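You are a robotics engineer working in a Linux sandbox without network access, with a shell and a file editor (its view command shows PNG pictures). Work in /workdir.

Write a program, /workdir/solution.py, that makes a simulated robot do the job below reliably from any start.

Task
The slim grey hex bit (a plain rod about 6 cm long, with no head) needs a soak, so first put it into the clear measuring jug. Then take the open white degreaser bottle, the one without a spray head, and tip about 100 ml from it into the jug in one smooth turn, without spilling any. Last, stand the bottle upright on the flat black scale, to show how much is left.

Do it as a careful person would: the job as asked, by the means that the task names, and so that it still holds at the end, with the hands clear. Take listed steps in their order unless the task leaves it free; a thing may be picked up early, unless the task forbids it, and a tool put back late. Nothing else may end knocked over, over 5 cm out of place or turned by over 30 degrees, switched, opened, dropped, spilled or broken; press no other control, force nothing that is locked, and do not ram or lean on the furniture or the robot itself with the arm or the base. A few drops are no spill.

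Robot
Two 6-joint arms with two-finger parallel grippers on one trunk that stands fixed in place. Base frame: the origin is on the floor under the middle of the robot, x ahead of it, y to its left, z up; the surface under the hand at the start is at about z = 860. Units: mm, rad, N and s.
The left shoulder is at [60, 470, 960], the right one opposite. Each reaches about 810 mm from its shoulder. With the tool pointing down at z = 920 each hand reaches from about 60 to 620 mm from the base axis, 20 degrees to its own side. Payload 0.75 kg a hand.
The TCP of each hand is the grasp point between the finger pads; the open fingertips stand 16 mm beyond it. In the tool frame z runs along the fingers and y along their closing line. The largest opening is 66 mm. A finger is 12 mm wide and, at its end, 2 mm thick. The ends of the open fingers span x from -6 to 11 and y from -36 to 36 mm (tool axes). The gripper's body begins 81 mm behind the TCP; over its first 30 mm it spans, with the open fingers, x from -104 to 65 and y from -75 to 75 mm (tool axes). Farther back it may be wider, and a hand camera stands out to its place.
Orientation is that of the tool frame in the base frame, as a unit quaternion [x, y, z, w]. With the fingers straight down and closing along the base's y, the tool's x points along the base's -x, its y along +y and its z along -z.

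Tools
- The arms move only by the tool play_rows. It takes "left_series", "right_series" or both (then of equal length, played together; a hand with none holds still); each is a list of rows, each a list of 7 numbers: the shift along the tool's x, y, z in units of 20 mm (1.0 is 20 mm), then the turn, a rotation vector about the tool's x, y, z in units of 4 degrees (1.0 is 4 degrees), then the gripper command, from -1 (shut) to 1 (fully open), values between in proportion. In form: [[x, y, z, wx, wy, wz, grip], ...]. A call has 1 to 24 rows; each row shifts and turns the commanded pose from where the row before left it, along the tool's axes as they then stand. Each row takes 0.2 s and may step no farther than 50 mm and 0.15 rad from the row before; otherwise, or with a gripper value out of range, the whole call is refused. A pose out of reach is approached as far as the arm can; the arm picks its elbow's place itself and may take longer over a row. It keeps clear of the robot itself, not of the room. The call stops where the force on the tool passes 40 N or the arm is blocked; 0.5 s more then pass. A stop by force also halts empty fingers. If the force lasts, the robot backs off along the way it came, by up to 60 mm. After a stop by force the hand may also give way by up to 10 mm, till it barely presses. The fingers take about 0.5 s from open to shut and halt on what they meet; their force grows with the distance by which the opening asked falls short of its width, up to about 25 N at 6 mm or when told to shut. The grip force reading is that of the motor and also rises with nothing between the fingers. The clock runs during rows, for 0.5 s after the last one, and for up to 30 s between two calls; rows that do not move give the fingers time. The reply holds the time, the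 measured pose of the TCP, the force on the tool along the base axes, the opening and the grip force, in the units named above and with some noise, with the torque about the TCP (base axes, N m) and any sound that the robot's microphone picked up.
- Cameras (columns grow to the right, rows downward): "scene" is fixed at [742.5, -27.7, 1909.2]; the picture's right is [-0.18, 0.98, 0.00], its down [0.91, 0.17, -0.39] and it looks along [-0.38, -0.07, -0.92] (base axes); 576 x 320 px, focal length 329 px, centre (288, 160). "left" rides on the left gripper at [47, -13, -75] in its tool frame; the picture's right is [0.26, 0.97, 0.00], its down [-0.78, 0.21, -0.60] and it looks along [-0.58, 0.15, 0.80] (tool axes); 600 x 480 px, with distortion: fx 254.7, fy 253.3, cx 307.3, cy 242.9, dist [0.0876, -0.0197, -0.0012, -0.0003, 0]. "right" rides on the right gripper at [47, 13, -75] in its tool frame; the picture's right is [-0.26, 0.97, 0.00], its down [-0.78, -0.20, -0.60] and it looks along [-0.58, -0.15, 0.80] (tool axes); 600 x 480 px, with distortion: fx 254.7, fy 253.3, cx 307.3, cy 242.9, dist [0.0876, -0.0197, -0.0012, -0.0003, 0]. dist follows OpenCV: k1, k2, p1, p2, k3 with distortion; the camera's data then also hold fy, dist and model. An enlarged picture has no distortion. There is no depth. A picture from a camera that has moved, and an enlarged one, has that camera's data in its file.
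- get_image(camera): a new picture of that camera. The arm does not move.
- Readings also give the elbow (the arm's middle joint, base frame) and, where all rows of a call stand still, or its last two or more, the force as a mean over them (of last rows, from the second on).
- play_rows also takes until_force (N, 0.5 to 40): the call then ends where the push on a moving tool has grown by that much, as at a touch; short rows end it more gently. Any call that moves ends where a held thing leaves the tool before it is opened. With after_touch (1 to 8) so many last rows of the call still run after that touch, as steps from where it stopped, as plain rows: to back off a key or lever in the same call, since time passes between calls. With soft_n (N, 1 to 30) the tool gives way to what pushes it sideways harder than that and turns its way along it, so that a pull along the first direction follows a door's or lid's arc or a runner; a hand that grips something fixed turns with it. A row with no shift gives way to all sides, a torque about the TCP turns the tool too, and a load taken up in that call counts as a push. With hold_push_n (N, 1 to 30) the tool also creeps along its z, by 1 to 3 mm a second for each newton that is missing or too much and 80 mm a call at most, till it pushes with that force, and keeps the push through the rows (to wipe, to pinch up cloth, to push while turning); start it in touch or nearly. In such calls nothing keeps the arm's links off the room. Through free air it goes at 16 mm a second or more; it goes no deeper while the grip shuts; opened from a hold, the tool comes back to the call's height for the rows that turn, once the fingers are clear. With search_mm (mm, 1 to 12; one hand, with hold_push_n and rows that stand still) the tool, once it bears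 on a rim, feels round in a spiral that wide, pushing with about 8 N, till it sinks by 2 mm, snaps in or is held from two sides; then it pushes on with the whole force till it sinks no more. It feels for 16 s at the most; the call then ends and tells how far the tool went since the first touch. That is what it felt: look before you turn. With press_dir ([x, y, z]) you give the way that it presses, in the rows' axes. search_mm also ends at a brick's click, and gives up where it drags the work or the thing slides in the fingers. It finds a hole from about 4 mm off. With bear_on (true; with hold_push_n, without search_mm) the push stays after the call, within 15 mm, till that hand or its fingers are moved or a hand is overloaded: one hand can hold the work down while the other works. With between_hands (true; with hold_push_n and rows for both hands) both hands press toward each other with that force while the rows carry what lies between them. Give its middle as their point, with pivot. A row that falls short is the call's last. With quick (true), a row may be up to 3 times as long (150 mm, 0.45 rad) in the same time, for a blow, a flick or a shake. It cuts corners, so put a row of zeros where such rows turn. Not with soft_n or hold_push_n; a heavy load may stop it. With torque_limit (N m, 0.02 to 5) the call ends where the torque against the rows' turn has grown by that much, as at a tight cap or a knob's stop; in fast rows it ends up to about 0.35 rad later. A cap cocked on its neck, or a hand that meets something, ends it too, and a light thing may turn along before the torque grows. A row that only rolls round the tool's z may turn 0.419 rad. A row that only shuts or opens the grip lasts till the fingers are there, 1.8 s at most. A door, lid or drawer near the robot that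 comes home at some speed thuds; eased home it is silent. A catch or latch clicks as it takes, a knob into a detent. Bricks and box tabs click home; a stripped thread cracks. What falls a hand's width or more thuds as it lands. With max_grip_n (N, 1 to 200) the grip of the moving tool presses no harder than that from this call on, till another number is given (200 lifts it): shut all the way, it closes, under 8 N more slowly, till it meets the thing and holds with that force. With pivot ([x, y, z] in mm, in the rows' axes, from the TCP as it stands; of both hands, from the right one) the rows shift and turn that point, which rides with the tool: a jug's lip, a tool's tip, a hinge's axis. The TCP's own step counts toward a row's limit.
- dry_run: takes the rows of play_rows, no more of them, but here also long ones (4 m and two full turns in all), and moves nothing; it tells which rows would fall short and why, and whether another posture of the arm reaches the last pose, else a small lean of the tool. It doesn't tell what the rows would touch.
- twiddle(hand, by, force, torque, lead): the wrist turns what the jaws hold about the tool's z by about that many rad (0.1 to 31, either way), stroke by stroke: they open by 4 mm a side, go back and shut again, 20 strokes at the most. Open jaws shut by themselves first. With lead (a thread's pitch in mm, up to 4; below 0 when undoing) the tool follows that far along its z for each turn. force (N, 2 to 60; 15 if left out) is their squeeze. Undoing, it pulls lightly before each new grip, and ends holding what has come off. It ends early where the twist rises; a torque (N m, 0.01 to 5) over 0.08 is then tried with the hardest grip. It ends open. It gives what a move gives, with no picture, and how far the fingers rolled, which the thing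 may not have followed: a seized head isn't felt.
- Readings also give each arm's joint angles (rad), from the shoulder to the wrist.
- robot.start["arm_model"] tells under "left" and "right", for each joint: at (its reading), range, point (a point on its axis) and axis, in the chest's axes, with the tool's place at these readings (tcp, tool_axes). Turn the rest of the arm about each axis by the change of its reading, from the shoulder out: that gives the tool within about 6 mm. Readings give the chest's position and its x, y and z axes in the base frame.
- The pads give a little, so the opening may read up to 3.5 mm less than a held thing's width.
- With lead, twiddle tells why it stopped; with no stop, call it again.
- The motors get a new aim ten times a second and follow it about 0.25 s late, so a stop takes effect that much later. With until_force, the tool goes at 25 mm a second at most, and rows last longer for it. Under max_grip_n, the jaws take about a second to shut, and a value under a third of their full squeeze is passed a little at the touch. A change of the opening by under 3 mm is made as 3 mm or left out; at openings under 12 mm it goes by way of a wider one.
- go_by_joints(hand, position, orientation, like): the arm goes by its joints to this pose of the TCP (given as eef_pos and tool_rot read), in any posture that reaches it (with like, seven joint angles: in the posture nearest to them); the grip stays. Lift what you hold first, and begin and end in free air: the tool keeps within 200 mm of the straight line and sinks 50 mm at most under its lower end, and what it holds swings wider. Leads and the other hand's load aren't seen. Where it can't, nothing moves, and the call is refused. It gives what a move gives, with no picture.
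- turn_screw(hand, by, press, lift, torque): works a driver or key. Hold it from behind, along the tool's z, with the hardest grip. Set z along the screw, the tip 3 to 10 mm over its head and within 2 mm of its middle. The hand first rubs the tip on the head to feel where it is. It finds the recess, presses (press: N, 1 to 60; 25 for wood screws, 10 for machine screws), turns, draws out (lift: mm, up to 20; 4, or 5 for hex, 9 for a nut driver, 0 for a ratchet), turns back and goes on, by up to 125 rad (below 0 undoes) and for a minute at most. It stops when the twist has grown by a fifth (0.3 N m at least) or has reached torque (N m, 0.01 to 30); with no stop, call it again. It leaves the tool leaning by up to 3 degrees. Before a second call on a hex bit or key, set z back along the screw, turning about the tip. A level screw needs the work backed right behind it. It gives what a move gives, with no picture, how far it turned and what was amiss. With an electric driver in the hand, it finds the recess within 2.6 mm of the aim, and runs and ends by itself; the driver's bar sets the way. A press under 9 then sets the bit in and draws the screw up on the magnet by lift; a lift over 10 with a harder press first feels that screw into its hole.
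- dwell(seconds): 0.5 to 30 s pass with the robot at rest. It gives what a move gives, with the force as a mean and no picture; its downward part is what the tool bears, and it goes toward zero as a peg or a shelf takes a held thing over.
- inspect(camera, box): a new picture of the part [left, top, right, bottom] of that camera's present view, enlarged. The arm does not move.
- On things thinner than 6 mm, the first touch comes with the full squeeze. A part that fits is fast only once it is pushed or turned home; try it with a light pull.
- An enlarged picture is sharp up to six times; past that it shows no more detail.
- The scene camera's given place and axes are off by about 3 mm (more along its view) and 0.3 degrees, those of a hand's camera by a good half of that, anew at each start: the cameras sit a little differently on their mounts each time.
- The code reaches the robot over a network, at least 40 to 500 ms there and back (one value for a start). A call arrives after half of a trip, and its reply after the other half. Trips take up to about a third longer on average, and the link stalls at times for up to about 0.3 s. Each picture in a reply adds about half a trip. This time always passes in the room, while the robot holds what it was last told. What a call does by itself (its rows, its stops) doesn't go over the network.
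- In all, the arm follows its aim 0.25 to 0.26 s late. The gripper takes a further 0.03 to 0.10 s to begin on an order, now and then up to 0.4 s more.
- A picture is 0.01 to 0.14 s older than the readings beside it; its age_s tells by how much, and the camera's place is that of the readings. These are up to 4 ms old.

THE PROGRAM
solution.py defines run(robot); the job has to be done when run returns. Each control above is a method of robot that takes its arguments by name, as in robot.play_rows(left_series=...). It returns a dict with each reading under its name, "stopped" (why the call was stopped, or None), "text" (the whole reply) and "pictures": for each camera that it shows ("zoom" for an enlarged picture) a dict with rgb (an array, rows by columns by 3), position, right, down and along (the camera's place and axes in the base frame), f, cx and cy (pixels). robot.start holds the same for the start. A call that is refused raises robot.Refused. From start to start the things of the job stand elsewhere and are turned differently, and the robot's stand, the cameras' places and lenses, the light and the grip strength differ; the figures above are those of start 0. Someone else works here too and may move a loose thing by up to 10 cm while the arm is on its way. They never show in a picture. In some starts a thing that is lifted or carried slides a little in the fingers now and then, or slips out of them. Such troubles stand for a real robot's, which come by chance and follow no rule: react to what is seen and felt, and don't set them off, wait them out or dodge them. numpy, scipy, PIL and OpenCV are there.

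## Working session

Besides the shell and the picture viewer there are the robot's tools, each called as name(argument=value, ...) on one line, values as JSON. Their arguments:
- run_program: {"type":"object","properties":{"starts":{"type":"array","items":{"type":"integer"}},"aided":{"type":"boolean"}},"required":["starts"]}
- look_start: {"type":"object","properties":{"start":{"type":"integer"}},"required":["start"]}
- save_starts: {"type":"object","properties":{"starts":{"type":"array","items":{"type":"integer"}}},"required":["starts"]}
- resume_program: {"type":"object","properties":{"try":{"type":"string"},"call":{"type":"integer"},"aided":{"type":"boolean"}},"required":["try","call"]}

Start 0 reads:
t: 0.0
left_eef_pos: [247.2, 152.2, 1212.1]
left_tool_rot: [0.0, 1.0, 0.003, -0.002]
left_force: [1.0, -1.7, 1.0]
left_moment: [0.0, 0.01, -0.02]
left_finger_gap: 66.0
left_grasp_force: 0.1
left_joint angles: [1.038, 0.223, 0.0, 0.733, 0.0, 2.19, 1.037]
left_elbow: [122.9, 363.1, 1239.0]
right_eef_pos: [300.3, -470.3, 1158.2]
right_tool_rot: [0.002, 1.0, -0.001, -0.004]
right_force: [-0.1, -0.1, -0.5]
right_moment: [0.02, -0.04, 0.0]
right_finger_gap: 66.0
right_grasp_force: 0.1
right_joint angles: [0.0, -0.337, 0.0, 1.585, -0.002, 1.901, 0.002]
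right_elbow: [16.9, -469.9, 1263.1]
chest position: [-0.2, 0.1, 960.0]
chest axes: [[1.0, 0.0, 0.0], [0.0, 1.0, 0.0], [0.0, 0.0, 1.0]]
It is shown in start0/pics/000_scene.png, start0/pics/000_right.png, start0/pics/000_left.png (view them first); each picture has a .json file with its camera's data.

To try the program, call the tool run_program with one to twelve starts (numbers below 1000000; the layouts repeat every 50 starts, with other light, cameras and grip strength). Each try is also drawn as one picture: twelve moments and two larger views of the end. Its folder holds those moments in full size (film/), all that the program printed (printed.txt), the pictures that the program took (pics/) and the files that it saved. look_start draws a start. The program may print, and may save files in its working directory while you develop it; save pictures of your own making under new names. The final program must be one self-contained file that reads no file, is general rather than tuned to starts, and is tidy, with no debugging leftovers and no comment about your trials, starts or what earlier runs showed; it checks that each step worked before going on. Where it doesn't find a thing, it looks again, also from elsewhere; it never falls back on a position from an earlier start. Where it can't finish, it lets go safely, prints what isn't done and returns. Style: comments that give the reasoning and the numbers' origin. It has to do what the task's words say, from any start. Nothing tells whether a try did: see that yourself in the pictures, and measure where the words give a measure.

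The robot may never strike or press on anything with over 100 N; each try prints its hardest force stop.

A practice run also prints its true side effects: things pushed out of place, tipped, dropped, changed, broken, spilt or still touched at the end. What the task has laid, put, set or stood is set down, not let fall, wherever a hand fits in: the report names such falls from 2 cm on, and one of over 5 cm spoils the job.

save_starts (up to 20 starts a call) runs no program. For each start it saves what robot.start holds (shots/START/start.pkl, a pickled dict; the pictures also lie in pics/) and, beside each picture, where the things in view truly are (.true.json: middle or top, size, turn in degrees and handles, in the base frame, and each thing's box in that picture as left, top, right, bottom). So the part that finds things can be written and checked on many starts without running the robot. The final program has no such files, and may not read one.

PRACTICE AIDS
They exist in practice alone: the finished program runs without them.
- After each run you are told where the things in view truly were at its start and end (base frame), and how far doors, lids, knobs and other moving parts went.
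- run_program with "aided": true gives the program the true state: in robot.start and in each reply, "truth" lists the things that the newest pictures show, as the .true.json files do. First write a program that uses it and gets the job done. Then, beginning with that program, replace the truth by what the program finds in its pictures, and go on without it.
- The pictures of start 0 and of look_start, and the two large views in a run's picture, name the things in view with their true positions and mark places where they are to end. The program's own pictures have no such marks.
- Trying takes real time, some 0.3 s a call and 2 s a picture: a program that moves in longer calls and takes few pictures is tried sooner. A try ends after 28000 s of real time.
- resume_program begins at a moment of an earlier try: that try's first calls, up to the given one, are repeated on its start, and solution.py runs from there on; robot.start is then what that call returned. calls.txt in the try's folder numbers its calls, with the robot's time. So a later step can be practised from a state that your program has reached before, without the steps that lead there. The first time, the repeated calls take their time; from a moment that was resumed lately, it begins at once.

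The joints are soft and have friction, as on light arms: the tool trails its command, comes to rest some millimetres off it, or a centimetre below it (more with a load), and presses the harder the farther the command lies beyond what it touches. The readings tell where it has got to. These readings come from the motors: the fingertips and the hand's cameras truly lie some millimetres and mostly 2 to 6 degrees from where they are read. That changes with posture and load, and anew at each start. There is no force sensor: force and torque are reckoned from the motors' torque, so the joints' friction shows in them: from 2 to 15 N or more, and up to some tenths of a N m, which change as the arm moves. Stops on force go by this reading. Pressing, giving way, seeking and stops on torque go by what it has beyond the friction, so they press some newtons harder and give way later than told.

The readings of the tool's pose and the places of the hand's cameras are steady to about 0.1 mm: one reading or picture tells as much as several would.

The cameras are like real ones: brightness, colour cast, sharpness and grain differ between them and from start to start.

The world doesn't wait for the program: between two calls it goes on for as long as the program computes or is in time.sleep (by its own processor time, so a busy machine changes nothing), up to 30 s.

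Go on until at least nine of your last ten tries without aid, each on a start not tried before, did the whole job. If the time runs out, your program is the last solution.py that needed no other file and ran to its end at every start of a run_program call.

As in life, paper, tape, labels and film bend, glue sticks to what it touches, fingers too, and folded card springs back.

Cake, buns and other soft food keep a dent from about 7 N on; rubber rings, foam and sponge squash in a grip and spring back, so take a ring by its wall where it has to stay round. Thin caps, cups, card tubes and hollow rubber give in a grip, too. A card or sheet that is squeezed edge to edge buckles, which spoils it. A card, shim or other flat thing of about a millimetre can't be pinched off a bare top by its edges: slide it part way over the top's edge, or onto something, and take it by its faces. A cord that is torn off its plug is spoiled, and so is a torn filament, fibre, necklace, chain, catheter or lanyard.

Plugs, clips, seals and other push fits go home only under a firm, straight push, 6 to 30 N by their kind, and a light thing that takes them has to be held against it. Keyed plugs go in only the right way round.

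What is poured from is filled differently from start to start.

```bash
cd /workdir; ls -laR . | head -50; cat start0/pics/*.json; nproc; free -g; python3 -c "import cv2, scipy, numpy; print(cv2.__version__, scipy.__version__, numpy.__version__)"; pip list 2>/dev/null
```

```text
.:
total 16
drwxr-xr-x  4 agent agent 4096 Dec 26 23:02 .
drwxr-xr-x 22 root  root  4096 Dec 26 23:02 ..
drwxr-xr-x  2 agent agent 4096 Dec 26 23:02 pics
drwxr-xr-x  3 agent agent 4096 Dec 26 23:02 start0

./pics:
total 8
drwxr-xr-x 2 agent agent 4096 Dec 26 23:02 .
drwxr-xr-x 4 agent agent 4096 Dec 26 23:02 ..

./start0:
total 12
drwxr-xr-x 3 agent agent 4096 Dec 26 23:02 .
drwxr-xr-x 4 agent agent 4096 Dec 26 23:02 ..
drwxr-xr-x 2 agent agent 4096 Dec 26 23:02 pics

./start0/pics:
total 1080
drwxr-xr-x 2 agent agent   4096 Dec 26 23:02 .
drwxr-xr-x 3 agent agent   4096 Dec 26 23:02 ..
-rw-r--r-- 1 agent agent    275 Jan  1  1970 000_left.json
-rw-r--r-- 1 agent agent 413934 Jan  1  1970 000_left.png
-rw-r--r-- 1 agent agent    279 Jan  1  1970 000_right.json
-rw-r--r-- 1 agent agent 363685 Jan  1  1970 000_right.png
-rw-r--r-- 1 agent agent    194 Jan  1  1970 000_scene.json
-rw-r--r-- 1 agent agent 302873 Jan  1  1970 000_scene.png
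{"position": [200.3, 138.9, 1287.9], "right": [-0.257, 0.9664, 0.0075], "down": [0.7774, 0.2021, 0.5957], "along": [0.5741, 0.1589, -0.8032], "f": 254.7, "cx": 307.3, "cy": 242.9, "fy": 253.3, "dist": [0.0876, -0.0197, -0.0012, -0.0003, 0], "model": "radial", "age_s": 0.051}{"position": [253.1, -457.4, 1234.1], "right": [0.2576, 0.9662, -0.0021], "down": [0.7793, -0.2064, 0.5916], "along": [0.5712, -0.1541, -0.8062], "f": 254.7, "cx": 307.3, "cy": 242.9, "fy": 253.3, "dist": [0.0876, -0.0197, -0.0012, -0.0003, 0], "model": "radial", "age_s": 0.037}{"position": [742.5, -27.7, 1909.2], "right": [-0.1806, 0.9836, 0.0], "down": [0.9065, 0.1664, -0.3879], "along": [-0.3816, -0.07, -0.9217], "f": 329.4, "cx": 288.0, "cy": 160.0, "age_s": 0.095}2
               total        used        free      shared  buff/cache   available
Mem:               3           0           3           0           0           3
Swap:              0           0           0
4.12.0 1.16.1 2.3.5
```

View /workdir/start0/pics/000_scene.png

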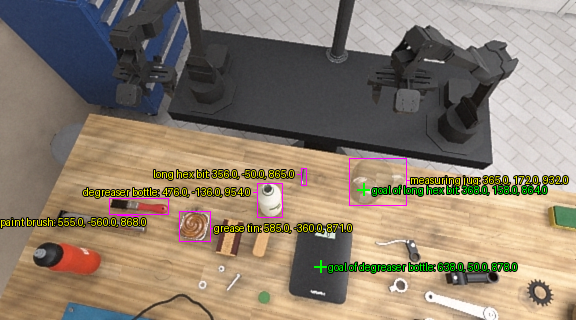

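View /workdir/start0/pics/000_right.png

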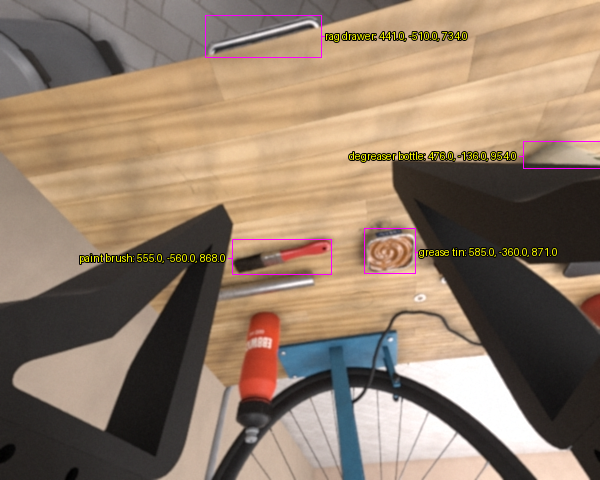

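View /workdir/start0/pics/000_left.png

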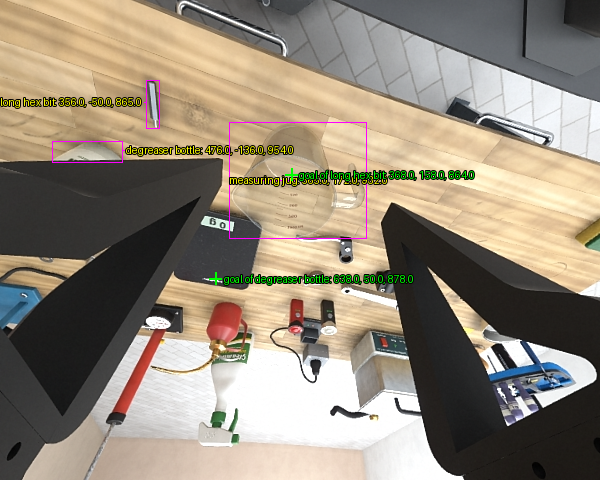

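save_starts(starts=[0,1,2,3,4,5,6,7,8,9,10,11,12,13,14,15,16,17,18,19])

```text
shots/0: start.pkl, pics/000_scene.true.json, pics/000_right.true.json, pics/000_left.true.json
shots/1: start.pkl, pics/000_scene.true.json, pics/000_right.true.json, pics/000_left.true.json
shots/2: start.pkl, pics/000_scene.true.json, pics/000_right.true.json, pics/000_left.true.json
shots/3: start.pkl, pics/000_scene.true.json, pics/000_right.true.json, pics/000_left.true.json
shots/4: start.pkl, pics/000_scene.true.json, pics/000_right.true.json, pics/000_left.true.json
shots/5: start.pkl, pics/000_scene.true.json, pics/000_right.true.json, pics/000_left.true.json
shots/6: start.pkl, pics/000_scene.true.json, pics/000_right.true.json, pics/000_left.true.json
shots/7: start.pkl, pics/000_scene.true.json, pics/000_right.true.json, pics/000_left.true.json
shots/8: start.pkl, pics/000_scene.true.json, pics/000_right.true.json, pics/000_left.true.json
shots/9: start.pkl, pics/000_scene.true.json, pics/000_right.true.json, pics/000_left.true.json
shots/10: start.pkl, pics/000_scene.true.json, pics/000_right.true.json, pics/000_left.true.json
shots/11: start.pkl, pics/000_scene.true.json, pics/000_right.true.json, pics/000_left.true.json
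shots/12: start.pkl, pics/000_scene.true.json, pics/000_right.true.json, pics/000_left.true.json
shots/13: start.pkl, pics/000_scene.true.json, pics/000_right.true.json, pics/000_left.true.json
shots/14: start.pkl, pics/000_scene.true.json, pics/000_right.true.json, pics/000_left.true.json
shots/15: start.pkl, pics/000_scene.true.json, pics/000_right.true.json, pics/000_left.true.json
shots/16: start.pkl, pics/000_scene.true.json, pics/000_right.true.json, pics/000_left.true.json
shots/17: start.pkl, pics/000_scene.true.json, pics/000_right.true.json, pics/000_left.true.json
shots/18: start.pkl, pics/000_scene.true.json, pics/000_right.true.json, pics/000_left.true.json
shots/19: start.pkl, pics/000_scene.true.json, pics/000_right.true.json, pics/000_left.true.json
```

look_start(start=1)

```text
t: 0.0
left_eef_pos: [300.2, 469.8, 1158.5]
left_tool_rot: [-0.001, 1.0, 0.001, -0.003]
left_force: [0.3, 0.9, 0.0]
left_moment: [-0.02, -0.07, -0.03]
left_finger_gap: 66.1
left_grasp_force: 0.1
left_joint angles: [0.002, -0.337, 0.0, 1.585, -0.002, 1.901, 0.002]
left_elbow: [17.2, 469.8, 1263.0]
right_eef_pos: [301.0, -469.7, 1158.0]
right_tool_rot: [0.001, 1.0, 0.001, -0.003]
right_force: [-0.6, -0.1, 0.0]
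right_moment: [-0.01, 0.05, -0.01]
right_finger_gap: 66.1
right_grasp_force: 0.2
right_joint angles: [0.0, -0.335, 0.0, 1.583, 0.002, 1.901, 0.002]
right_elbow: [17.9, -470.0, 1262.9]
chest position: [0.2, -0.1, 960.0]
chest axes: [[1.0, 0.0, 0.0], [0.0, 1.0, 0.0], [0.0, 0.0, 1.0]]
pictures: runs/002_start1/pics/000_scene.png, runs/002_start1/pics/000_right.png, runs/002_start1/pics/000_left.png
```

```bash
cd /workdir; ls shots/0 shots/0/pics; cat shots/0/pics/000_scene.true.json; echo; cat shots/1/pics/000_scene.true.json; echo; python3 -c "
import pickle
d=pickle.load(open('shots/0/start.pkl','rb'))
for k,v in d.items():
    if k=='pictures':
        for c,p in v.items(): print(c,{a:(b if a!='rgb' else b.shape) for a,b in p.items()})
    else: print(k,repr(v))
"
```

```text
shots/0:
pics
start.pkl

shots/0/pics:
000_left.json
000_left.png
000_left.true.json
000_right.json
000_right.png
000_right.true.json
000_scene.json
000_scene.png
000_scene.true.json
{"time_s": 0.0, "things": [{"name": "long hex bit", "centre": [356.0, -50.0, 865.0], "size": [11.0, 10.0, 60.0], "yaw": -90.0, "tilt": 90, "foot_top_z": [860.0, 870.0], "box": [301, 168, 306, 185]}, {"name": "jug", "top": [368.0, 158.0, 864.0], "size": [72.0, 72.0], "yaw": 102.0}, {"name": "degreaser bottle", "centre": [476.0, -136.0, 954.0], "size": [70.0, 70.0, 188.0], "yaw": -154.0, "tilt": 0, "foot_top_z": [860.0, 1048.0], "box": [257, 183, 282, 217]}, {"name": "measuring jug", "centre": [365.0, 172.0, 932.0], "size": [173.0, 120.0, 145.0], "yaw": 102.0, "tilt": 0, "foot_top_z": [860.0, 1005.0], "handles": [[349.0, 251.0, 940.0]], "box": [349, 158, 406, 205]}, {"name": "kitchen scale pan", "top": [638.0, 50.0, 878.0], "size": [146.0, 140.0], "yaw": -90.0}, {"name": "paint brush", "centre": [555.0, -560.0, 868.0],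 "size": [185.0, 31.0, 17.0], "yaw": -86.0, "tilt": 0, "foot_top_z": [860.0, 877.0], "handles": [[551.0, -505.0, 868.0]], "box": [109, 198, 168, 214]}, {"name": "grease tin", "centre": [585.0, -360.0, 871.0], "size": [85.0, 85.0, 22.0], "yaw": -90.0, "tilt": 0, "foot_top_z": [860.0, 882.0], "box": [179, 211, 210, 241]}, {"name": "rag drawer", "centre": [441.0, -510.0, 734.0], "handles": [[242.0, -510.0, 745.0]], "moves": "slides", "axis": [-1.0, 0.0, 0.0], "now": 0.0, "shut_open": [0.0, 340.0]}]}
{"time_s": 0.0, "things": [{"name": "long hex bit", "centre": [356.0, -50.0, 865.0], "size": [11.0, 10.0, 60.0], "yaw": -90.0, "tilt": 90, "foot_top_z": [860.0, 870.0], "box": [306, 189, 311, 211]}, {"name": "jug", "top": [352.0, 129.0, 864.0], "size": [72.0, 72.0], "yaw": -35.0}, {"name": "degreaser bottle", "centre": [384.0, -130.0, 954.0], "size": [70.0, 70.0, 188.0], "yaw": 57.0, "tilt": 0, "foot_top_z": [860.0, 1048.0], "box": [323, 159, 355, 200]}, {"name": "measuring jug", "centre": [364.0, 121.0, 932.0], "size": [173.0, 120.0, 145.0], "yaw": -35.0, "tilt": 0, "foot_top_z": [860.0, 1005.0], "handles": [[430.0, 75.0, 940.0]], "box": [213, 161, 264, 226]}, {"name": "kitchen scale pan", "top": [638.0, 50.0, 878.0], "size": [146.0, 140.0], "yaw": -90.0}, {"name": "stem bolt", "centre": [599.0, 433.0, 905.0], "moves": "turns", "axis": [0.0, 0.0, -1.0], "pivot": [599.0, 433.0, 900.0], "now": 0.0, "shut_open": [-720.0, 760.0]}, {"name": "paint brush", "centre": [555.0, -560.0, 868.0], "size": [185.0, 31.0, 17.0], "yaw": -86.0, "tilt": 0, "foot_top_z": [860.0, 877.0], "handles": [[551.0, -505.0, 868.0]], "box": [440, 110, 505, 129]}, {"name": "handlebar stem", "centre": [586.0, 494.0, 880.0], "size": [140.0, 40.0, 40.0], "yaw": -78.0, "tilt": 0, "foot_top_z": [860.0, 900.0], "box":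 [84, 125, 139, 152]}, {"name": "brake lever", "centre": [538.0, 323.0, 868.0], "size": [67.0, 35.0, 16.0], "yaw": -165.0, "tilt": 1, "foot_top_z": [860.0, 877.0], "box": [164, 139, 181, 162]}, {"name": "grease tin", "centre": [585.0, -360.0, 871.0], "size": [85.0, 85.0, 22.0], "yaw": -90.0, "tilt": 0, "foot_top_z": [860.0, 882.0], "box": [388, 101, 421, 131]}, {"name": "brake lever arm", "centre": [524.0, 257.0, 867.0], "moves": "turns", "axis": [0.01, -0.02, 1.0], "pivot": [514.0, 305.0, 868.0], "now": -0.0, "shut_open": [0.0, 32.0], "box": [180, 147, 213, 159]}, {"name": "sponge", "centre": [350.0, 800.0, 876.0], "corners": [[380.0, 755.0, 863.0], [380.0, 845.0, 863.0], [320.0, 845.0, 863.0], [320.0, 755.0, 889.0]], "top_z": 892.0}, {"name": "rag drawer", "centre": [441.0, -510.0, 734.0], "handles": [[242.0, -510.0, 745.0]], "moves": "slides", "axis": [-1.0, 0.0, 0.0], "now": 0.0, "shut_open": [0.0, 340.0], "box": [435, 225, 493, 239]}]}
stopped None
text 't: 0.0\nleft_eef_pos: [247.2, 152.2, 1212.1]\nleft_tool_rot: [0.0, 1.0, 0.003, -0.002]\nleft_force: [1.0, -1.7, 1.0]\nleft_moment: [0.0, 0.01, -0.02]\nleft_finger_gap: 66.0\nleft_grasp_force: 0.1\nleft_joint angles: [1.038, 0.223, 0.0, 0.733, 0.0, 2.19, 1.037]\nleft_elbow: [122.9, 363.1, 1239.0]\nright_eef_pos: [300.3, -470.3, 1158.2]\nright_tool_rot: [0.002, 1.0, -0.001, -0.004]\nright_force: [-0.1, -0.1, -0.5]\nright_moment: [0.02, -0.04, 0.0]\nright_finger_gap: 66.0\nright_grasp_force: 0.1\nright_joint angles: [0.0, -0.337, 0.0, 1.585, -0.002, 1.901, 0.002]\nright_elbow: [16.9, -469.9, 1263.1]\nchest position: [-0.2, 0.1, 960.0]\nchest axes: [[1.0, 0.0, 0.0], [0.0, 1.0, 0.0], [0.0, 0.0, 1.0]]'
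t 0.0
left_eef_pos [247.2, 152.2, 1212.1]
left_tool_rot [0.0, 1.0, 0.003, -0.002]
left_force [1.0, -1.7, 1.0]
left_moment [0.0, 0.01, -0.02]
left_finger_gap 66.0
left_grasp_force 0.1
left_joint angles [1.038, 0.223, 0.0, 0.733, 0.0, 2.19, 1.037]
left_elbow [122.9, 363.1, 1239.0]
right_eef_pos [300.3, -470.3, 1158.2]
right_tool_rot [0.002, 1.0, -0.001, -0.004]
right_force [-0.1, -0.1, -0.5]
right_moment [0.02, -0.04, 0.0]
right_finger_gap 66.0
right_grasp_force 0.1
right_joint angles [0.0, -0.337, 0.0, 1.585, -0.002, 1.901, 0.002]
right_elbow [16.9, -469.9, 1263.1]
chest position [-0.2, 0.1, 960.0]
chest axes [[1.0, 0.0, 0.0], [0.0, 1.0, 0.0], [0.0, 0.0, 1.0]]
scene {'position': array([ 742.5,  -27.7, 1909.2]), 'right': array([-0.1806,  0.9836,  0.    ]), 'down': array([ 0.9065,  0.1664, -0.3879]), 'along': array([-0.3816, -0.07  , -0.9217]), 'f': 329.4, 'cx': 288.0, 'cy': 160.0, 'age_s': 0.095, 'rgb': (320, 576, 3)}
right {'position': array([ 253.1, -457.4, 1234.1]), 'right': array([ 0.2576,  0.9662, -0.0021]), 'down': array([ 0.7793, -0.2064,  0.5916]), 'along': array([ 0.5712, -0.1541, -0.8062]), 'f': 254.7, 'cx': 307.3, 'cy': 242.9, 'fy': 253.3, 'dist': array([ 0.0876, -0.0197, -0.0012, -0.0003,  0.    ]), 'model': 'radial', 'age_s': 0.037, 'rgb': (480, 600, 3)}
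left {'position': array([ 200.3,  138.9, 1287.9]), 'right': array([-0.257 ,  0.9664,  0.0075]), 'down': array([0.7774, 0.2021, 0.5957]), 'along': array([ 0.5741,  0.1589, -0.8032]), 'f': 254.7, 'cx': 307.3, 'cy': 242.9, 'fy': 253.3, 'dist': array([ 0.0876, -0.0197, -0.0012, -0.0003,  0.    ]), 'model': 'radial', 'age_s': 0.051, 'rgb': (480, 600, 3)}
arm_model {'left': {'at': [1.03812, 0.22427, 0.0, 0.73339, 0.00017, 2.19074, 1.03742], 'range': [[-3.05433, 3.05433], [-1.81514, 1.22173], [0.0, 0.0], [0.03491, 3.10669], [-3.05433, 3.05433], [-1.8326, 2.19911], [-3.05433, 3.05433]], 'point': [[60.0, 470.0, -48.0], [60.0, 470.0, 0.0], [60.0, 470.0, 0.0], [123.4, 362.5, 279.2], [206.4, 221.6, 394.3], [248.0, 151.2, 451.9], [247.6, 151.8, 347.1]], 'axis': [[0.0, 0.0, -1.0], [0.8614, 0.5079, 0.0], [0.0, 0.0, 0.0], [0.8614, 0.5079, 0.0], [-0.4154, 0.7045, -0.5754], [0.8615, 0.5077, -0.0002], [0.0037, -0.0058, 1.0]], 'slides': [False, False, False, False, False, False, False], 'tcp': [247.3, 152.3, 252.1], 'tool_axes': [[-1.0, 0.0001, 0.0029], [0.0001, 1.0, 0.0058], [-0.0029, 0.0058, -1.0]]}, 'right': {'at': [0.00017, -0.33615, 0.0, 1.58406, -0.00175, 1.90084, 0.00175], 'range': [[-3.05433, 3.05433], [-1.81514, 1.22173], [0.0, 0.0], [0.03491, 3.10669], [-3.05433, 3.05433], [-1.8326, 2.19911], [-3.05433, 3.05433]], 'point': [[60.0, -470.0, -48.1], [60.0, -470.0, 0.0], [60.0, -470.0, 0.0], [17.3, -470.0, 302.9], [206.9, -470.0, 366.3], [301.7, -470.0, 398.1], [301.0, -470.1, 293.3]], 'axis': [[0.0, 0.0, 1.0], [-0.0002, 1.0, 0.0], [0.0, 0.0, 0.0], [-0.0002, 1.0, 0.0], [0.9483, 0.0002, 0.3174], [0.0004, 1.0, -0.0017], [-0.0071, -0.0017, -1.0]], 'slides': [False, False, False, False, False, False, False], 'tcp': [300.4, -470.3, 198.3], 'tool_axes': [[-1.0, 0.0028, 0.0063], [0.0028, 1.0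, -0.0017], [-0.0063, -0.0017, -1.0]]}}
```

View /workdir/runs/002_start1/pics/000_scene.png

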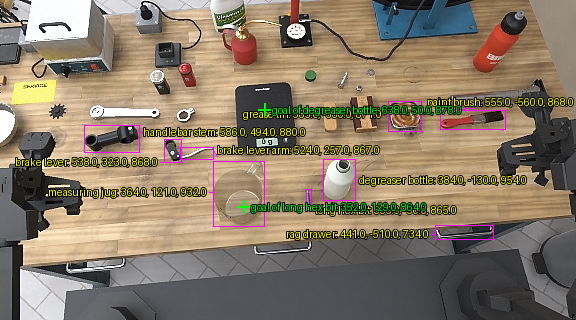

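```bash
cd /workdir; cat > tab.py <<'E'
import json,pickle,glob,sys,numpy as np
for s in sorted(int(p.split('/')[1]) for p in glob.glob('shots/*/')):
    T={}
    for c in ['scene','left','right']:
        for t in json.load(open(f'shots/{s}/pics/000_{c}.true.json'))['things']: T.setdefault(t['name'],t)
    d=pickle.load(open(f'shots/{s}/start.pkl','rb'))
    g=lambda n,k:T.get(n,{}).get(k)
    print(s,'bit',g('long hex bit','centre'),g('long hex bit','yaw'),'bot',g('degreaser bottle','centre'),g('degreaser bottle','size'),'jug',g('jug','top'),g('jug','yaw'),g('measuring jug','size'),'sc',g('kitchen scale pan','top'),g('kitchen scale pan','yaw'))
    p=d['pictures']['scene']
    print('     cam',p['position'],p['along'],p['f'],p['rgb'].shape,'L',d['left_eef_pos'],'R',d['right_eef_pos'],d['chest position'])
E
python3 tab.py
python3 -c "
from PIL import Image
import pickle
W=Image.new('RGB',(576*3,320*4))
for i in range(12):
    d=pickle.load(open(f'shots/{i}/start.pkl','rb'))
    W.paste(Image.fromarray(d['pictures']['scene']['rgb']),(576*(i%3),320*(i//3)))
W.save('pics/m.png')
"
```

```text
0 bit [356.0, -50.0, 865.0] -90.0 bot [476.0, -136.0, 954.0] [70.0, 70.0, 188.0] jug [368.0, 158.0, 864.0] 102.0 [173.0, 120.0, 145.0] sc [638.0, 50.0, 878.0] -90.0
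     cam [ 742.5  -27.7 1909.2] [-0.3816 -0.07   -0.9217] 329.4 (320, 576, 3) L [247.2, 152.2, 1212.1] R [300.3, -470.3, 1158.2] [-0.2, 0.1, 960.0]
1 bit [356.0, -50.0, 865.0] -90.0 bot [384.0, -130.0, 954.0] [70.0, 70.0, 188.0] jug [352.0, 129.0, 864.0] -35.0 [173.0, 120.0, 145.0] sc [638.0, 50.0, 878.0] -90.0
     cam [  37.3   34.2 1970.7] [ 0.3679 -0.0345 -0.9292] 417.1 (320, 576, 3) L [300.2, 469.8, 1158.5] R [301.0, -469.7, 1158.0] [0.2, -0.1, 960.0]
2 bit [306.0, -50.0, 865.0] -90.0 bot [303.0, -129.0, 954.0] [70.0, 70.0, 188.0] jug [362.0, 194.0, 864.0] -74.0 [173.0, 120.0, 145.0] sc [588.0, 50.0, 878.0] -90.0
     cam [ 706.  -106.9 1902.5] [-0.4067  0.014  -0.9134] 330.3 (320, 576, 3) L [289.8, 205.1, 1212.2] R [300.6, -470.4, 1158.4] [0.0, 0.2, 960.0]
3 bit [306.0, 50.0, 865.0] -90.0 bot [313.0, -65.0, 954.0] [70.0, 70.0, 188.0] jug [297.0, 216.0, 864.0] -147.0 [173.0, 120.0, 145.0] sc [588.0, 150.0, 878.0] -90.0
     cam [ 641.3  -26.8 1951.8] [-0.3258 -0.0459 -0.9443] 326.5 (320, 576, 3) L [276.0, 222.8, 1213.2] R [300.3, -470.2, 1158.0] [0.2, -0.1, 960.0]
4 bit [406.0, 50.0, 865.0] -90.0 bot [503.0, -156.0, 954.0] [70.0, 70.0, 188.0] jug [408.0, 165.0, 864.0] 87.0 [173.0, 120.0, 145.0] sc [688.0, 150.0, 878.0] -90.0
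     cam [ 537.6 -281.2 2009.7] [-0.0929  0.3268 -0.9405] 439.6 (320, 576, 3) L [300.2, 470.5, 1158.1] R [300.5, -470.2, 1158.1] [0.2, 0.1, 960.0]
5 bit [306.0, -50.0, 865.0] -90.0 bot [332.0, -141.0, 954.0] [70.0, 70.0, 188.0] jug [309.0, 153.0, 864.0] -39.0 [173.0, 120.0, 145.0] sc [588.0, 50.0, 878.0] -90.0
     cam [ 342.7 -268.4 1997.5] [-0.0266  0.3253 -0.9452] 439.6 (320, 576, 3) L [300.8, 469.8, 1157.9] R [300.4, -469.9, 1158.0] [-0.1, -0.0, 960.0]
6 bit [406.0, 0.0, 865.0] -90.0 bot [518.0, -160.0, 954.0] [70.0, 70.0, 188.0] jug [465.0, 245.0, 864.0] 95.0 [173.0, 120.0, 145.0] sc [688.0, 100.0, 878.0] -90.0
     cam [ 517.4 -112.3 1998.2] [-0.1059  0.1916 -0.9757] 372.4 (320, 576, 3) L [286.2, 208.5, 1212.2] R [300.4, -470.6, 1158.5] [-0.1, -0.2, 960.0]
7 bit [306.0, -150.0, 865.0] -90.0 bot [439.0, -327.0, 954.0] [70.0, 70.0, 188.0] jug [341.0, -9.0, 864.0] 77.0 [173.0, 120.0, 145.0] sc [588.0, -50.0, 878.0] -90.0
     cam [ 381.  -263.2 2310.8] [-0.0285  0.1223 -0.9921] 439.6 (320, 576, 3) L [300.6, 469.8, 1158.4] R [305.4, -286.4, 1213.0] [-0.2, 0.2, 960.1]
8 bit [306.0, -50.0, 865.0] -90.0 bot [311.0, -188.0, 954.0] [70.0, 70.0, 188.0] jug [333.0, 92.0, 864.0] 157.0 [173.0, 120.0, 145.0] sc [588.0, 50.0, 878.0] -90.0
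     cam [ 234.7 -120.5 2021.3] [ 0.0246  0.1372 -0.9902] 439.6 (320, 576, 3) L [300.5, 469.7, 1157.5] R [300.5, -470.2, 1158.6] [-0.0, -0.0, 960.1]
9 bit [356.0, 0.0, 865.0] -90.0 bot [390.0, -135.0, 954.0] [70.0, 70.0, 188.0] jug [423.0, 143.0, 864.0] 95.0 [173.0, 120.0, 145.0] sc [638.0, 100.0, 878.0] -90.0
     cam [ 465.6  -80.9 2040.5] [-0.128   0.1206 -0.9844] 439.6 (320, 576, 3) L [300.7, 469.8, 1158.2] R [300.4, -470.2, 1158.4] [-0.1, -0.0, 960.0]
10 bit [306.0, -50.0, 865.0] -90.0 bot [412.0, -109.0, 954.0] [70.0, 70.0, 188.0] jug [323.0, 206.0, 864.0] -128.0 [173.0, 120.0, 145.0] sc [588.0, 50.0, 878.0] -90.0
     cam [ 351.3 -127.8 2025.7] [-0.0287  0.2046 -0.9784] 439.6 (320, 576, 3) L [300.4, 470.0, 1158.2] R [300.7, -470.5, 1158.0] [0.2, 0.2, 959.9]
11 bit [306.0, -50.0, 865.0] -90.0 bot [429.0, -238.0, 954.0] [70.0, 70.0, 188.0] jug [337.0, 133.0, 864.0] 158.0 [173.0, 120.0, 145.0] sc [588.0, 50.0, 878.0] -90.0
     cam [ 338.2 -306.7 1983.1] [-0.0093  0.3127 -0.9498] 417.8 (320, 576, 3) L [300.9, 470.2, 1157.6] R [300.4, -470.2, 1158.8] [0.0, -0.1, 959.9]
12 bit [356.0, -50.0, 865.0] -90.0 bot [353.0, -175.0, 954.0] [70.0, 70.0, 188.0] jug [336.0, 168.0, 864.0] 100.0 [173.0, 120.0, 145.0] sc [638.0, 50.0, 878.0] -90.0
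     cam [ 433.6 -111.3 2036.1] [-0.1411  0.1628 -0.9765] 393.6 (320, 576, 3) L [300.9, 470.2, 1158.3] R [300.5, -469.9, 1158.2] [0.1, -0.0, 960.0]
13 bit [356.0, 50.0, 865.0] -90.0 bot [408.0, -93.0, 954.0] [70.0, 70.0, 188.0] jug [368.0, 183.0, 864.0] -147.0 [173.0, 120.0, 145.0] sc [638.0, 150.0, 878.0] -90.0
     cam [ 506.5 -153.8 1980. ] [-0.1572  0.2608 -0.9525] 439.6 (320, 576, 3) L [271.5, 227.9, 1212.8] R [300.5, -470.0, 1158.5] [0.0, 0.0, 960.1]
14 bit [306.0, -150.0, 865.0] -90.0 bot [422.0, -200.0, 954.0] [70.0, 70.0, 188.0] jug [310.0, 45.0, 864.0] -18.0 [173.0, 120.0, 145.0] sc [588.0, -50.0, 878.0] -90.0
     cam [ 506.6 -333.2 2265. ] [-0.1653  0.2568 -0.9522] 439.6 (320, 576, 3) L [300.2, 470.1, 1158.4] R [248.1, -150.8, 1211.7] [0.0, 0.1, 960.1]
15 bit [306.0, -50.0, 865.0] -90.0 bot [378.0, -212.0, 954.0] [70.0, 70.0, 188.0] jug [310.0, 136.0, 864.0] -35.0 [173.0, 120.0, 145.0] sc [588.0, 50.0, 878.0] -90.0
     cam [ 372.7 -305.1 1983.3] [-0.0473  0.3223 -0.9455] 432.5 (320, 576, 3) L [300.4, 470.3, 1158.4] R [300.3, -470.4, 1158.3] [-0.1, 0.0, 960.0]
16 bit [356.0, -50.0, 865.0] -90.0 bot [372.0, -177.0, 954.0] [70.0, 70.0, 188.0] jug [334.0, 140.0, 864.0] 71.0 [173.0, 120.0, 145.0] sc [638.0, 50.0, 878.0] -90.0
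     cam [ 320.8 -222.4 2011.3] [ 0.0014  0.2458 -0.9693] 439.6 (320, 576, 3) L [300.6, 470.4, 1157.8] R [300.4, -470.2, 1158.1] [0.0, 0.0, 959.9]
17 bit [356.0, 0.0, 865.0] -90.0 bot [446.0, -83.0, 954.0] [70.0, 70.0, 188.0] jug [312.0, 198.0, 864.0] -54.0 [173.0, 120.0, 145.0] sc [638.0, 100.0, 878.0] -90.0
     cam [ 430.9 -162.6 2001.4] [-0.0779  0.2637 -0.9615] 439.6 (320, 576, 3) L [290.7, 203.6, 1212.3] R [300.6, -469.6, 1159.0] [-0.1, 0.0, 960.1]
18 bit [356.0, -50.0, 865.0] -90.0 bot [473.0, -148.0, 954.0] [70.0, 70.0, 188.0] jug [424.0, 88.0, 864.0] -93.0 [173.0, 120.0, 145.0] sc [638.0, 50.0, 878.0] -90.0
     cam [ 522.8  -87.5 2030.5] [-0.1636  0.098  -0.9817] 413.0 (320, 576, 3) L [300.2, 470.1, 1158.3] R [300.7, -470.5, 1158.2] [-0.0, -0.0, 959.9]
19 bit [356.0, -50.0, 865.0] -90.0 bot [482.0, -208.0, 954.0] [70.0, 70.0, 188.0] jug [325.0, 39.0, 864.0] 6.0 [173.0, 120.0, 145.0] sc [638.0, 50.0, 878.0] -90.0
     cam [ 455.9 -125.7 2030.9] [-0.0808  0.1252 -0.9888] 401.3 (320, 576, 3) L [300.6, 469.8, 1157.5] R [300.6, -470.3, 1158.3] [0.0, -0.0, 960.0]
```

View /workdir/pics/m.png

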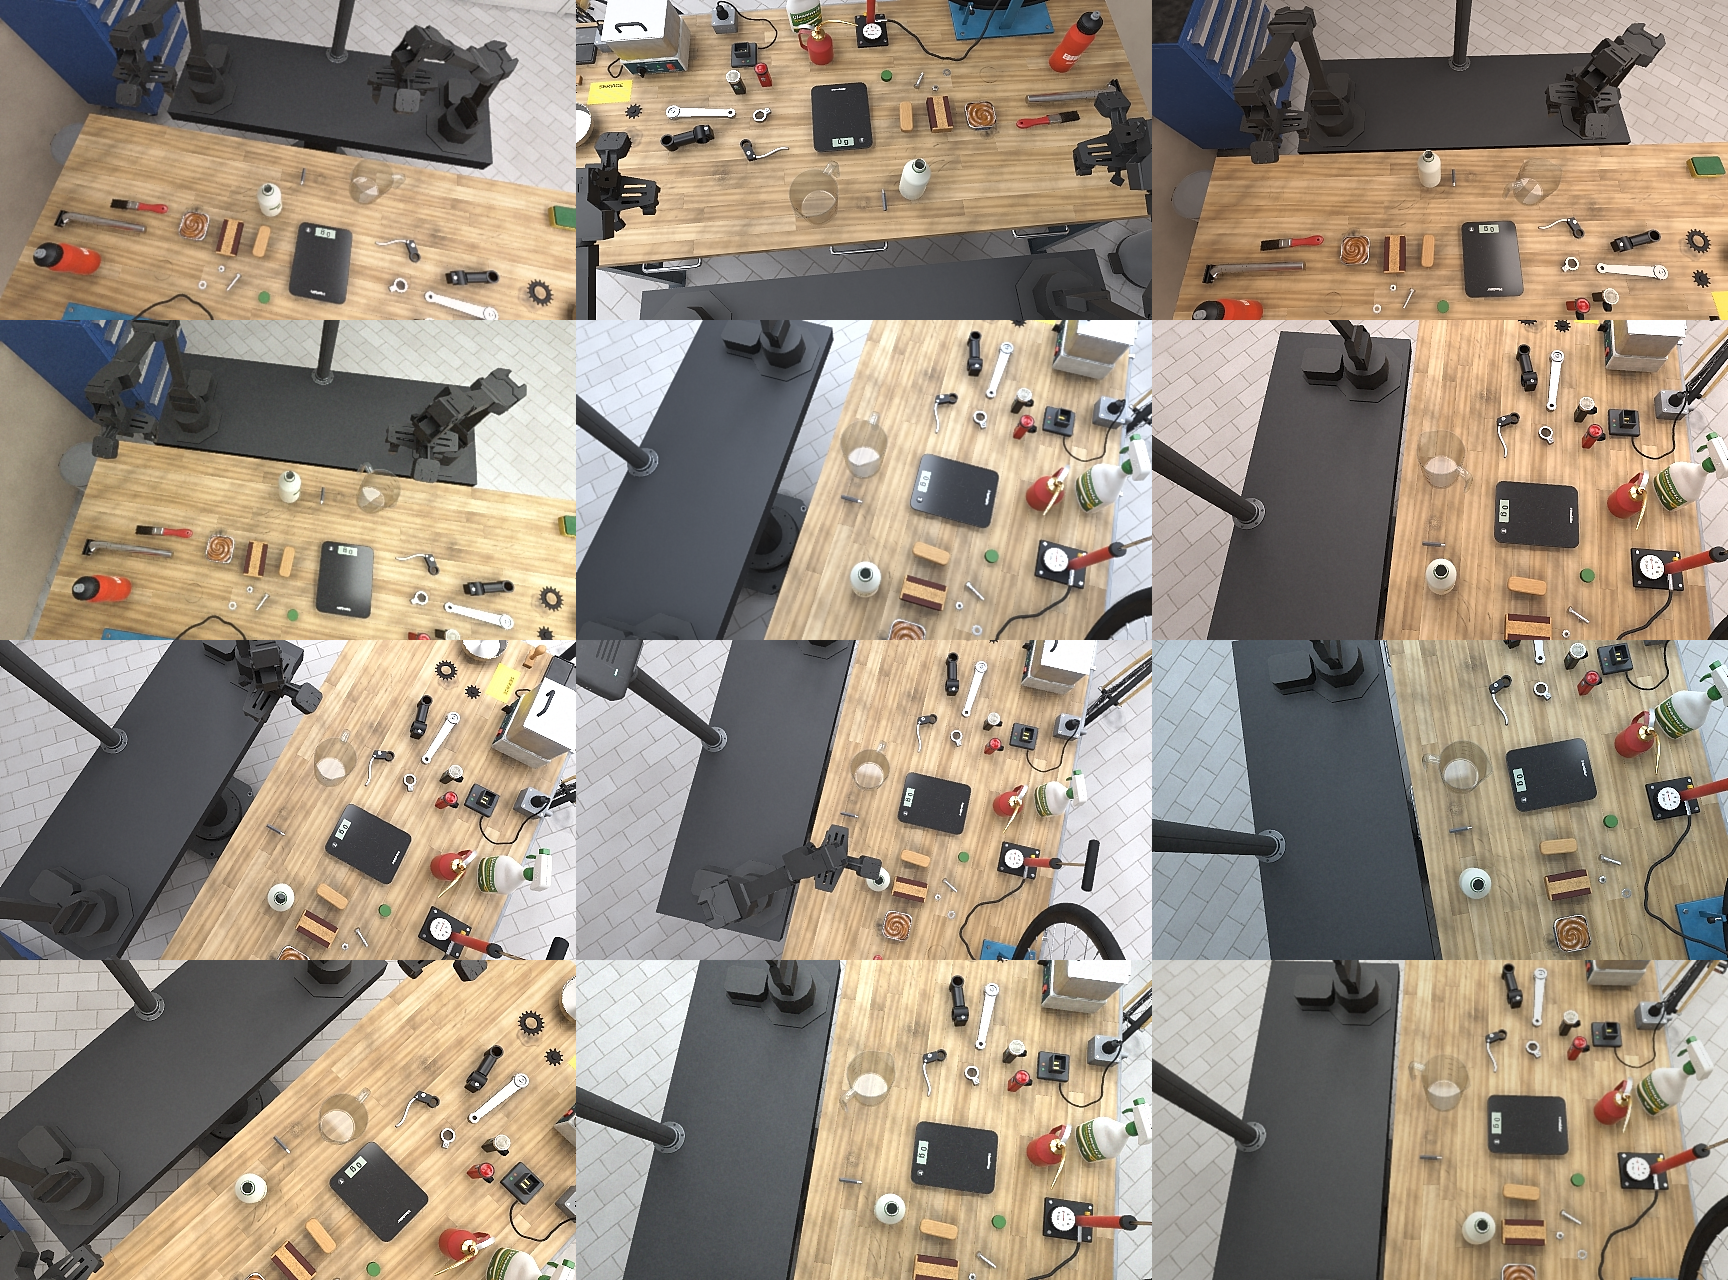

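```bash
cd /workdir; cat > solution.py <<'E'
import numpy as np, json
from PIL import Image
def proj(p,X):
    d=np.array(X,float)-p['position']; z=d@p['along']
    return np.array([p['cx']+p['f']*(d@p['right'])/z,p['cy']+p['f']*(d@p['down'])/z])
def run(robot):
    s=robot.start
    print(s['truth'])
    p=s['pictures']['scene']
    tr=s['truth']
    things=tr['things'] if isinstance(tr,dict) and 'things' in tr else tr
    for t in things:
        if t['name'] in('long hex bit','degreaser bottle','measuring jug','kitchen scale pan'):
            u=proj(p,t.get('centre',t.get('top')))
            r=robot.inspect(camera='scene',box=[int(u[0]-48),int(u[1]-40),int(u[0]+48),int(u[1]+40)])
            z=r['pictures']['zoom']
            print({k:(v if k!='rgb' else v.shape) for k,v in z.items()})
            print(r['text'])
    r=robot.get_image(camera='left'); print(r['text']); print(r.keys())
    r=robot.play_rows(left_series=[[0,0,0,0,0,0,1]]); print(r['text']); print(r.keys(), r['pictures'].keys())
    r=robot.dwell(seconds=0.5); print(r['text'])
    r=robot.dry_run(left_series=[[0,0,5,0,0,0,1],[-30,0,5,0,0,0,1]]); print(r['text']); print(r.keys())
E
```

```text
(no output)
```

run_program(starts=[1], aided=true)

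```text
start 1: the program ran to its end; ended at 5 s after 8 calls; force stops 0; side effects: none; picture: runs/003_start1/film.png
truly, at the start (base frame, mm): long hex bit middle [356.0, -50.0, 865.0], turned -90.0 degrees; jug top [352.0, 129.0, 864.0], turned -35.0 degrees; degreaser bottle middle [384.0, -130.0, 954.0], turned 57.0 degrees; measuring jug middle [364.0, 121.0, 932.0], turned -35.0 degrees; kitchen scale pan top [638.0, 50.0, 878.0], turned -90.0 degrees; stem bolt middle [599.0, 433.0, 905.0], turned to 0.0 degrees (shut -720.0, open 760.0); paint brush middle [555.0, -560.0, 868.0], turned -86.0 degrees; handlebar stem middle [586.0, 494.0, 880.0], turned -78.0 degrees; brake lever middle [538.0, 323.0, 868.0], turned -165.0 degrees; grease tin middle [585.0, -360.0, 871.0], turned -90.0 degrees; brake lever arm middle [524.0, 257.0, 867.0], turned to -0.0 degrees (shut 0.0, open 32.0); sponge middle [350.0, 800.0, 876.0]; rag drawer middle [441.0, -510.0, 734.0], slid to 0.0 (shut 0.0, open 340.0)
truly, at the end (base frame, mm): long hex bit middle [356.0, -50.0, 865.0], turned -90.0 degrees; jug top [352.0, 129.0, 864.0], turned -35.0 degrees; degreaser bottle middle [384.0, -130.0, 954.0], turned 57.0 degrees; measuring jug middle [364.0, 121.0, 932.0], turned -35.0 degrees; kitchen scale pan top [638.0, 50.0, 878.0], turned -90.0 degrees; stem bolt middle [599.0, 433.0, 905.0], turned to 0.0 degrees (shut -720.0, open 760.0); paint brush middle [555.0, -560.0, 868.0], turned -86.0 degrees; handlebar stem middle [586.0, 494.0, 880.0], turned -78.0 degrees; brake lever middle [538.0, 323.0, 868.0], turned -165.0 degrees; grease tin middle [585.0, -360.0, 871.0], turned -90.0 degrees; brake lever arm middle [524.0, 257.0, 867.0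], turned to -0.0 degrees (shut 0.0, open 32.0); sponge middle [350.0, 800.0, 876.0]; rag drawer middle [441.0, -510.0, 734.0], slid to 0.0 (shut 0.0, open 340.0)
truly, parts that move: stem bolt turns from -720 (shut) to 760 (open) degrees: 0 at the start, 0 to 0 on the way, 0 at the end; brake lever arm turns from 0 (shut) to 32 (open) degrees: -0 at the start, -0 to -0 on the way, -0 at the end; rag drawer slides from 0 (shut) to 340 (open) mm: 0 at the start, 0 to 0 on the way, 0 at the end; brake lever screw turns from -720 (shut) to 760 (open) degrees: 0 at the start, 0 to 0 on the way, 0 at the end
, 'f': 1668.3, 'cx': 388.0, 'cy': 364.0, 'age_s': 0.033, 'rgb': (320, 576, 3)}
4.00 times; it has an f, cx and cy of its own
taken
dict_keys(['stopped', 'text', 'taken', 'truth', 'pictures'])
t: 3.4
left_eef_pos: [300.1, 469.9, 1158.5]
left_tool_rot: [-0.001, 1.0, 0.001, -0.003]
left_force: [-0.6, -1.1, -1.4]
left_mean force: [0.01, -0.55, -0.88]
left_moment: [0.03, -0.27, 0.06]
left_finger_gap: 66.1
left_grasp_force: 0.1
left_joint angles: [0.002, -0.337, 0.0, 1.585, -0.002, 1.901, 0.002]
left_elbow: [17.2, 469.8, 1263.0]
right_eef_pos: [300.9, -469.7, 1158.0]
right_tool_rot: [0.001, 1.0, 0.001, -0.003]
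right_force: [-0.3, -0.5, -1.2]
right_mean force: [-0.64, -0.46, -0.61]
right_moment: [0.05, -0.22, 0.02]
right_finger_gap: 66.1
right_grasp_force: 0.0
right_joint angles: [0.0, -0.335, 0.0, 1.583, 0.002, 1.901, 0.002]
right_elbow: [17.9, -470.0, 1262.9]
left joints allow a turn about the tool's z of: [2.967, -2.967]
chest position: [0.2, -0.1, 960.0]
chest axes: [[1.0, 0.0, 0.0], [0.0, 1.0, 0.0], [0.0, 0.0, 1.0]]
dict_keys(['stopped', 'text', 't', 'left_eef_pos', 'left_tool_rot', 'left_force', 'left_mean force', 'left_moment', 'left_finger_gap', 'left_grasp_force', 'left_joint angles', 'left_elbow', 'right_eef_pos', 'right_tool_rot', 'right_force', 'right_mean force', 'right_moment', 'right_finger_gap', 'right_grasp_force', 'right_joint angles', 'right_elbow', "left joints allow a turn about the tool's z of", 'chest position', 'chest axes', 'truth', 'pictures']) dict_keys([])
t: 4.8
left_eef_pos: [300.0, 469.9, 1158.5]
left_tool_rot: [-0.001, 1.0, 0.001, -0.003]
left_force: [-0.7, -0.5, -0.9]
left_mean force: [0.05, -0.68, -0.72]
left_moment: [0.01, -0.21, 0.07]
left_finger_gap: 66.1
left_grasp_force: 0.0
left_joint angles: [0.002, -0.337, 0.0, 1.585, -0.002, 1.901, 0.002]
left_elbow: [17.2, 469.8, 1263.0]
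right_eef_pos: [300.9, -469.7, 1158.0]
right_tool_rot: [0.001, 1.0, 0.0, -0.003]
right_force: [-0.1, -0.4, -0.8]
right_mean force: [-0.57, -0.37, -0.82]
right_moment: [0.04, -0.17, 0.0]
right_finger_gap: 66.1
right_grasp_force: 0.1
right_joint angles: [0.0, -0.335, 0.0, 1.583, 0.002, 1.901, 0.002]
right_elbow: [17.9, -470.0, 1262.9]
chest position: [0.2, -0.1, 960.0]
chest axes: [[1.0, 0.0, 0.0], [0.0, 1.0, 0.0], [0.0, 0.0, 1.0]]
left hand would fall short: row 2 (row 2: the arm is stretched; short by 291.0 mm and 0.0 rad; no clear posture reaches the last pose from here)
dict_keys(['stopped', 'text', 'left hand would fall short', 'truth', 'pictures'])
```

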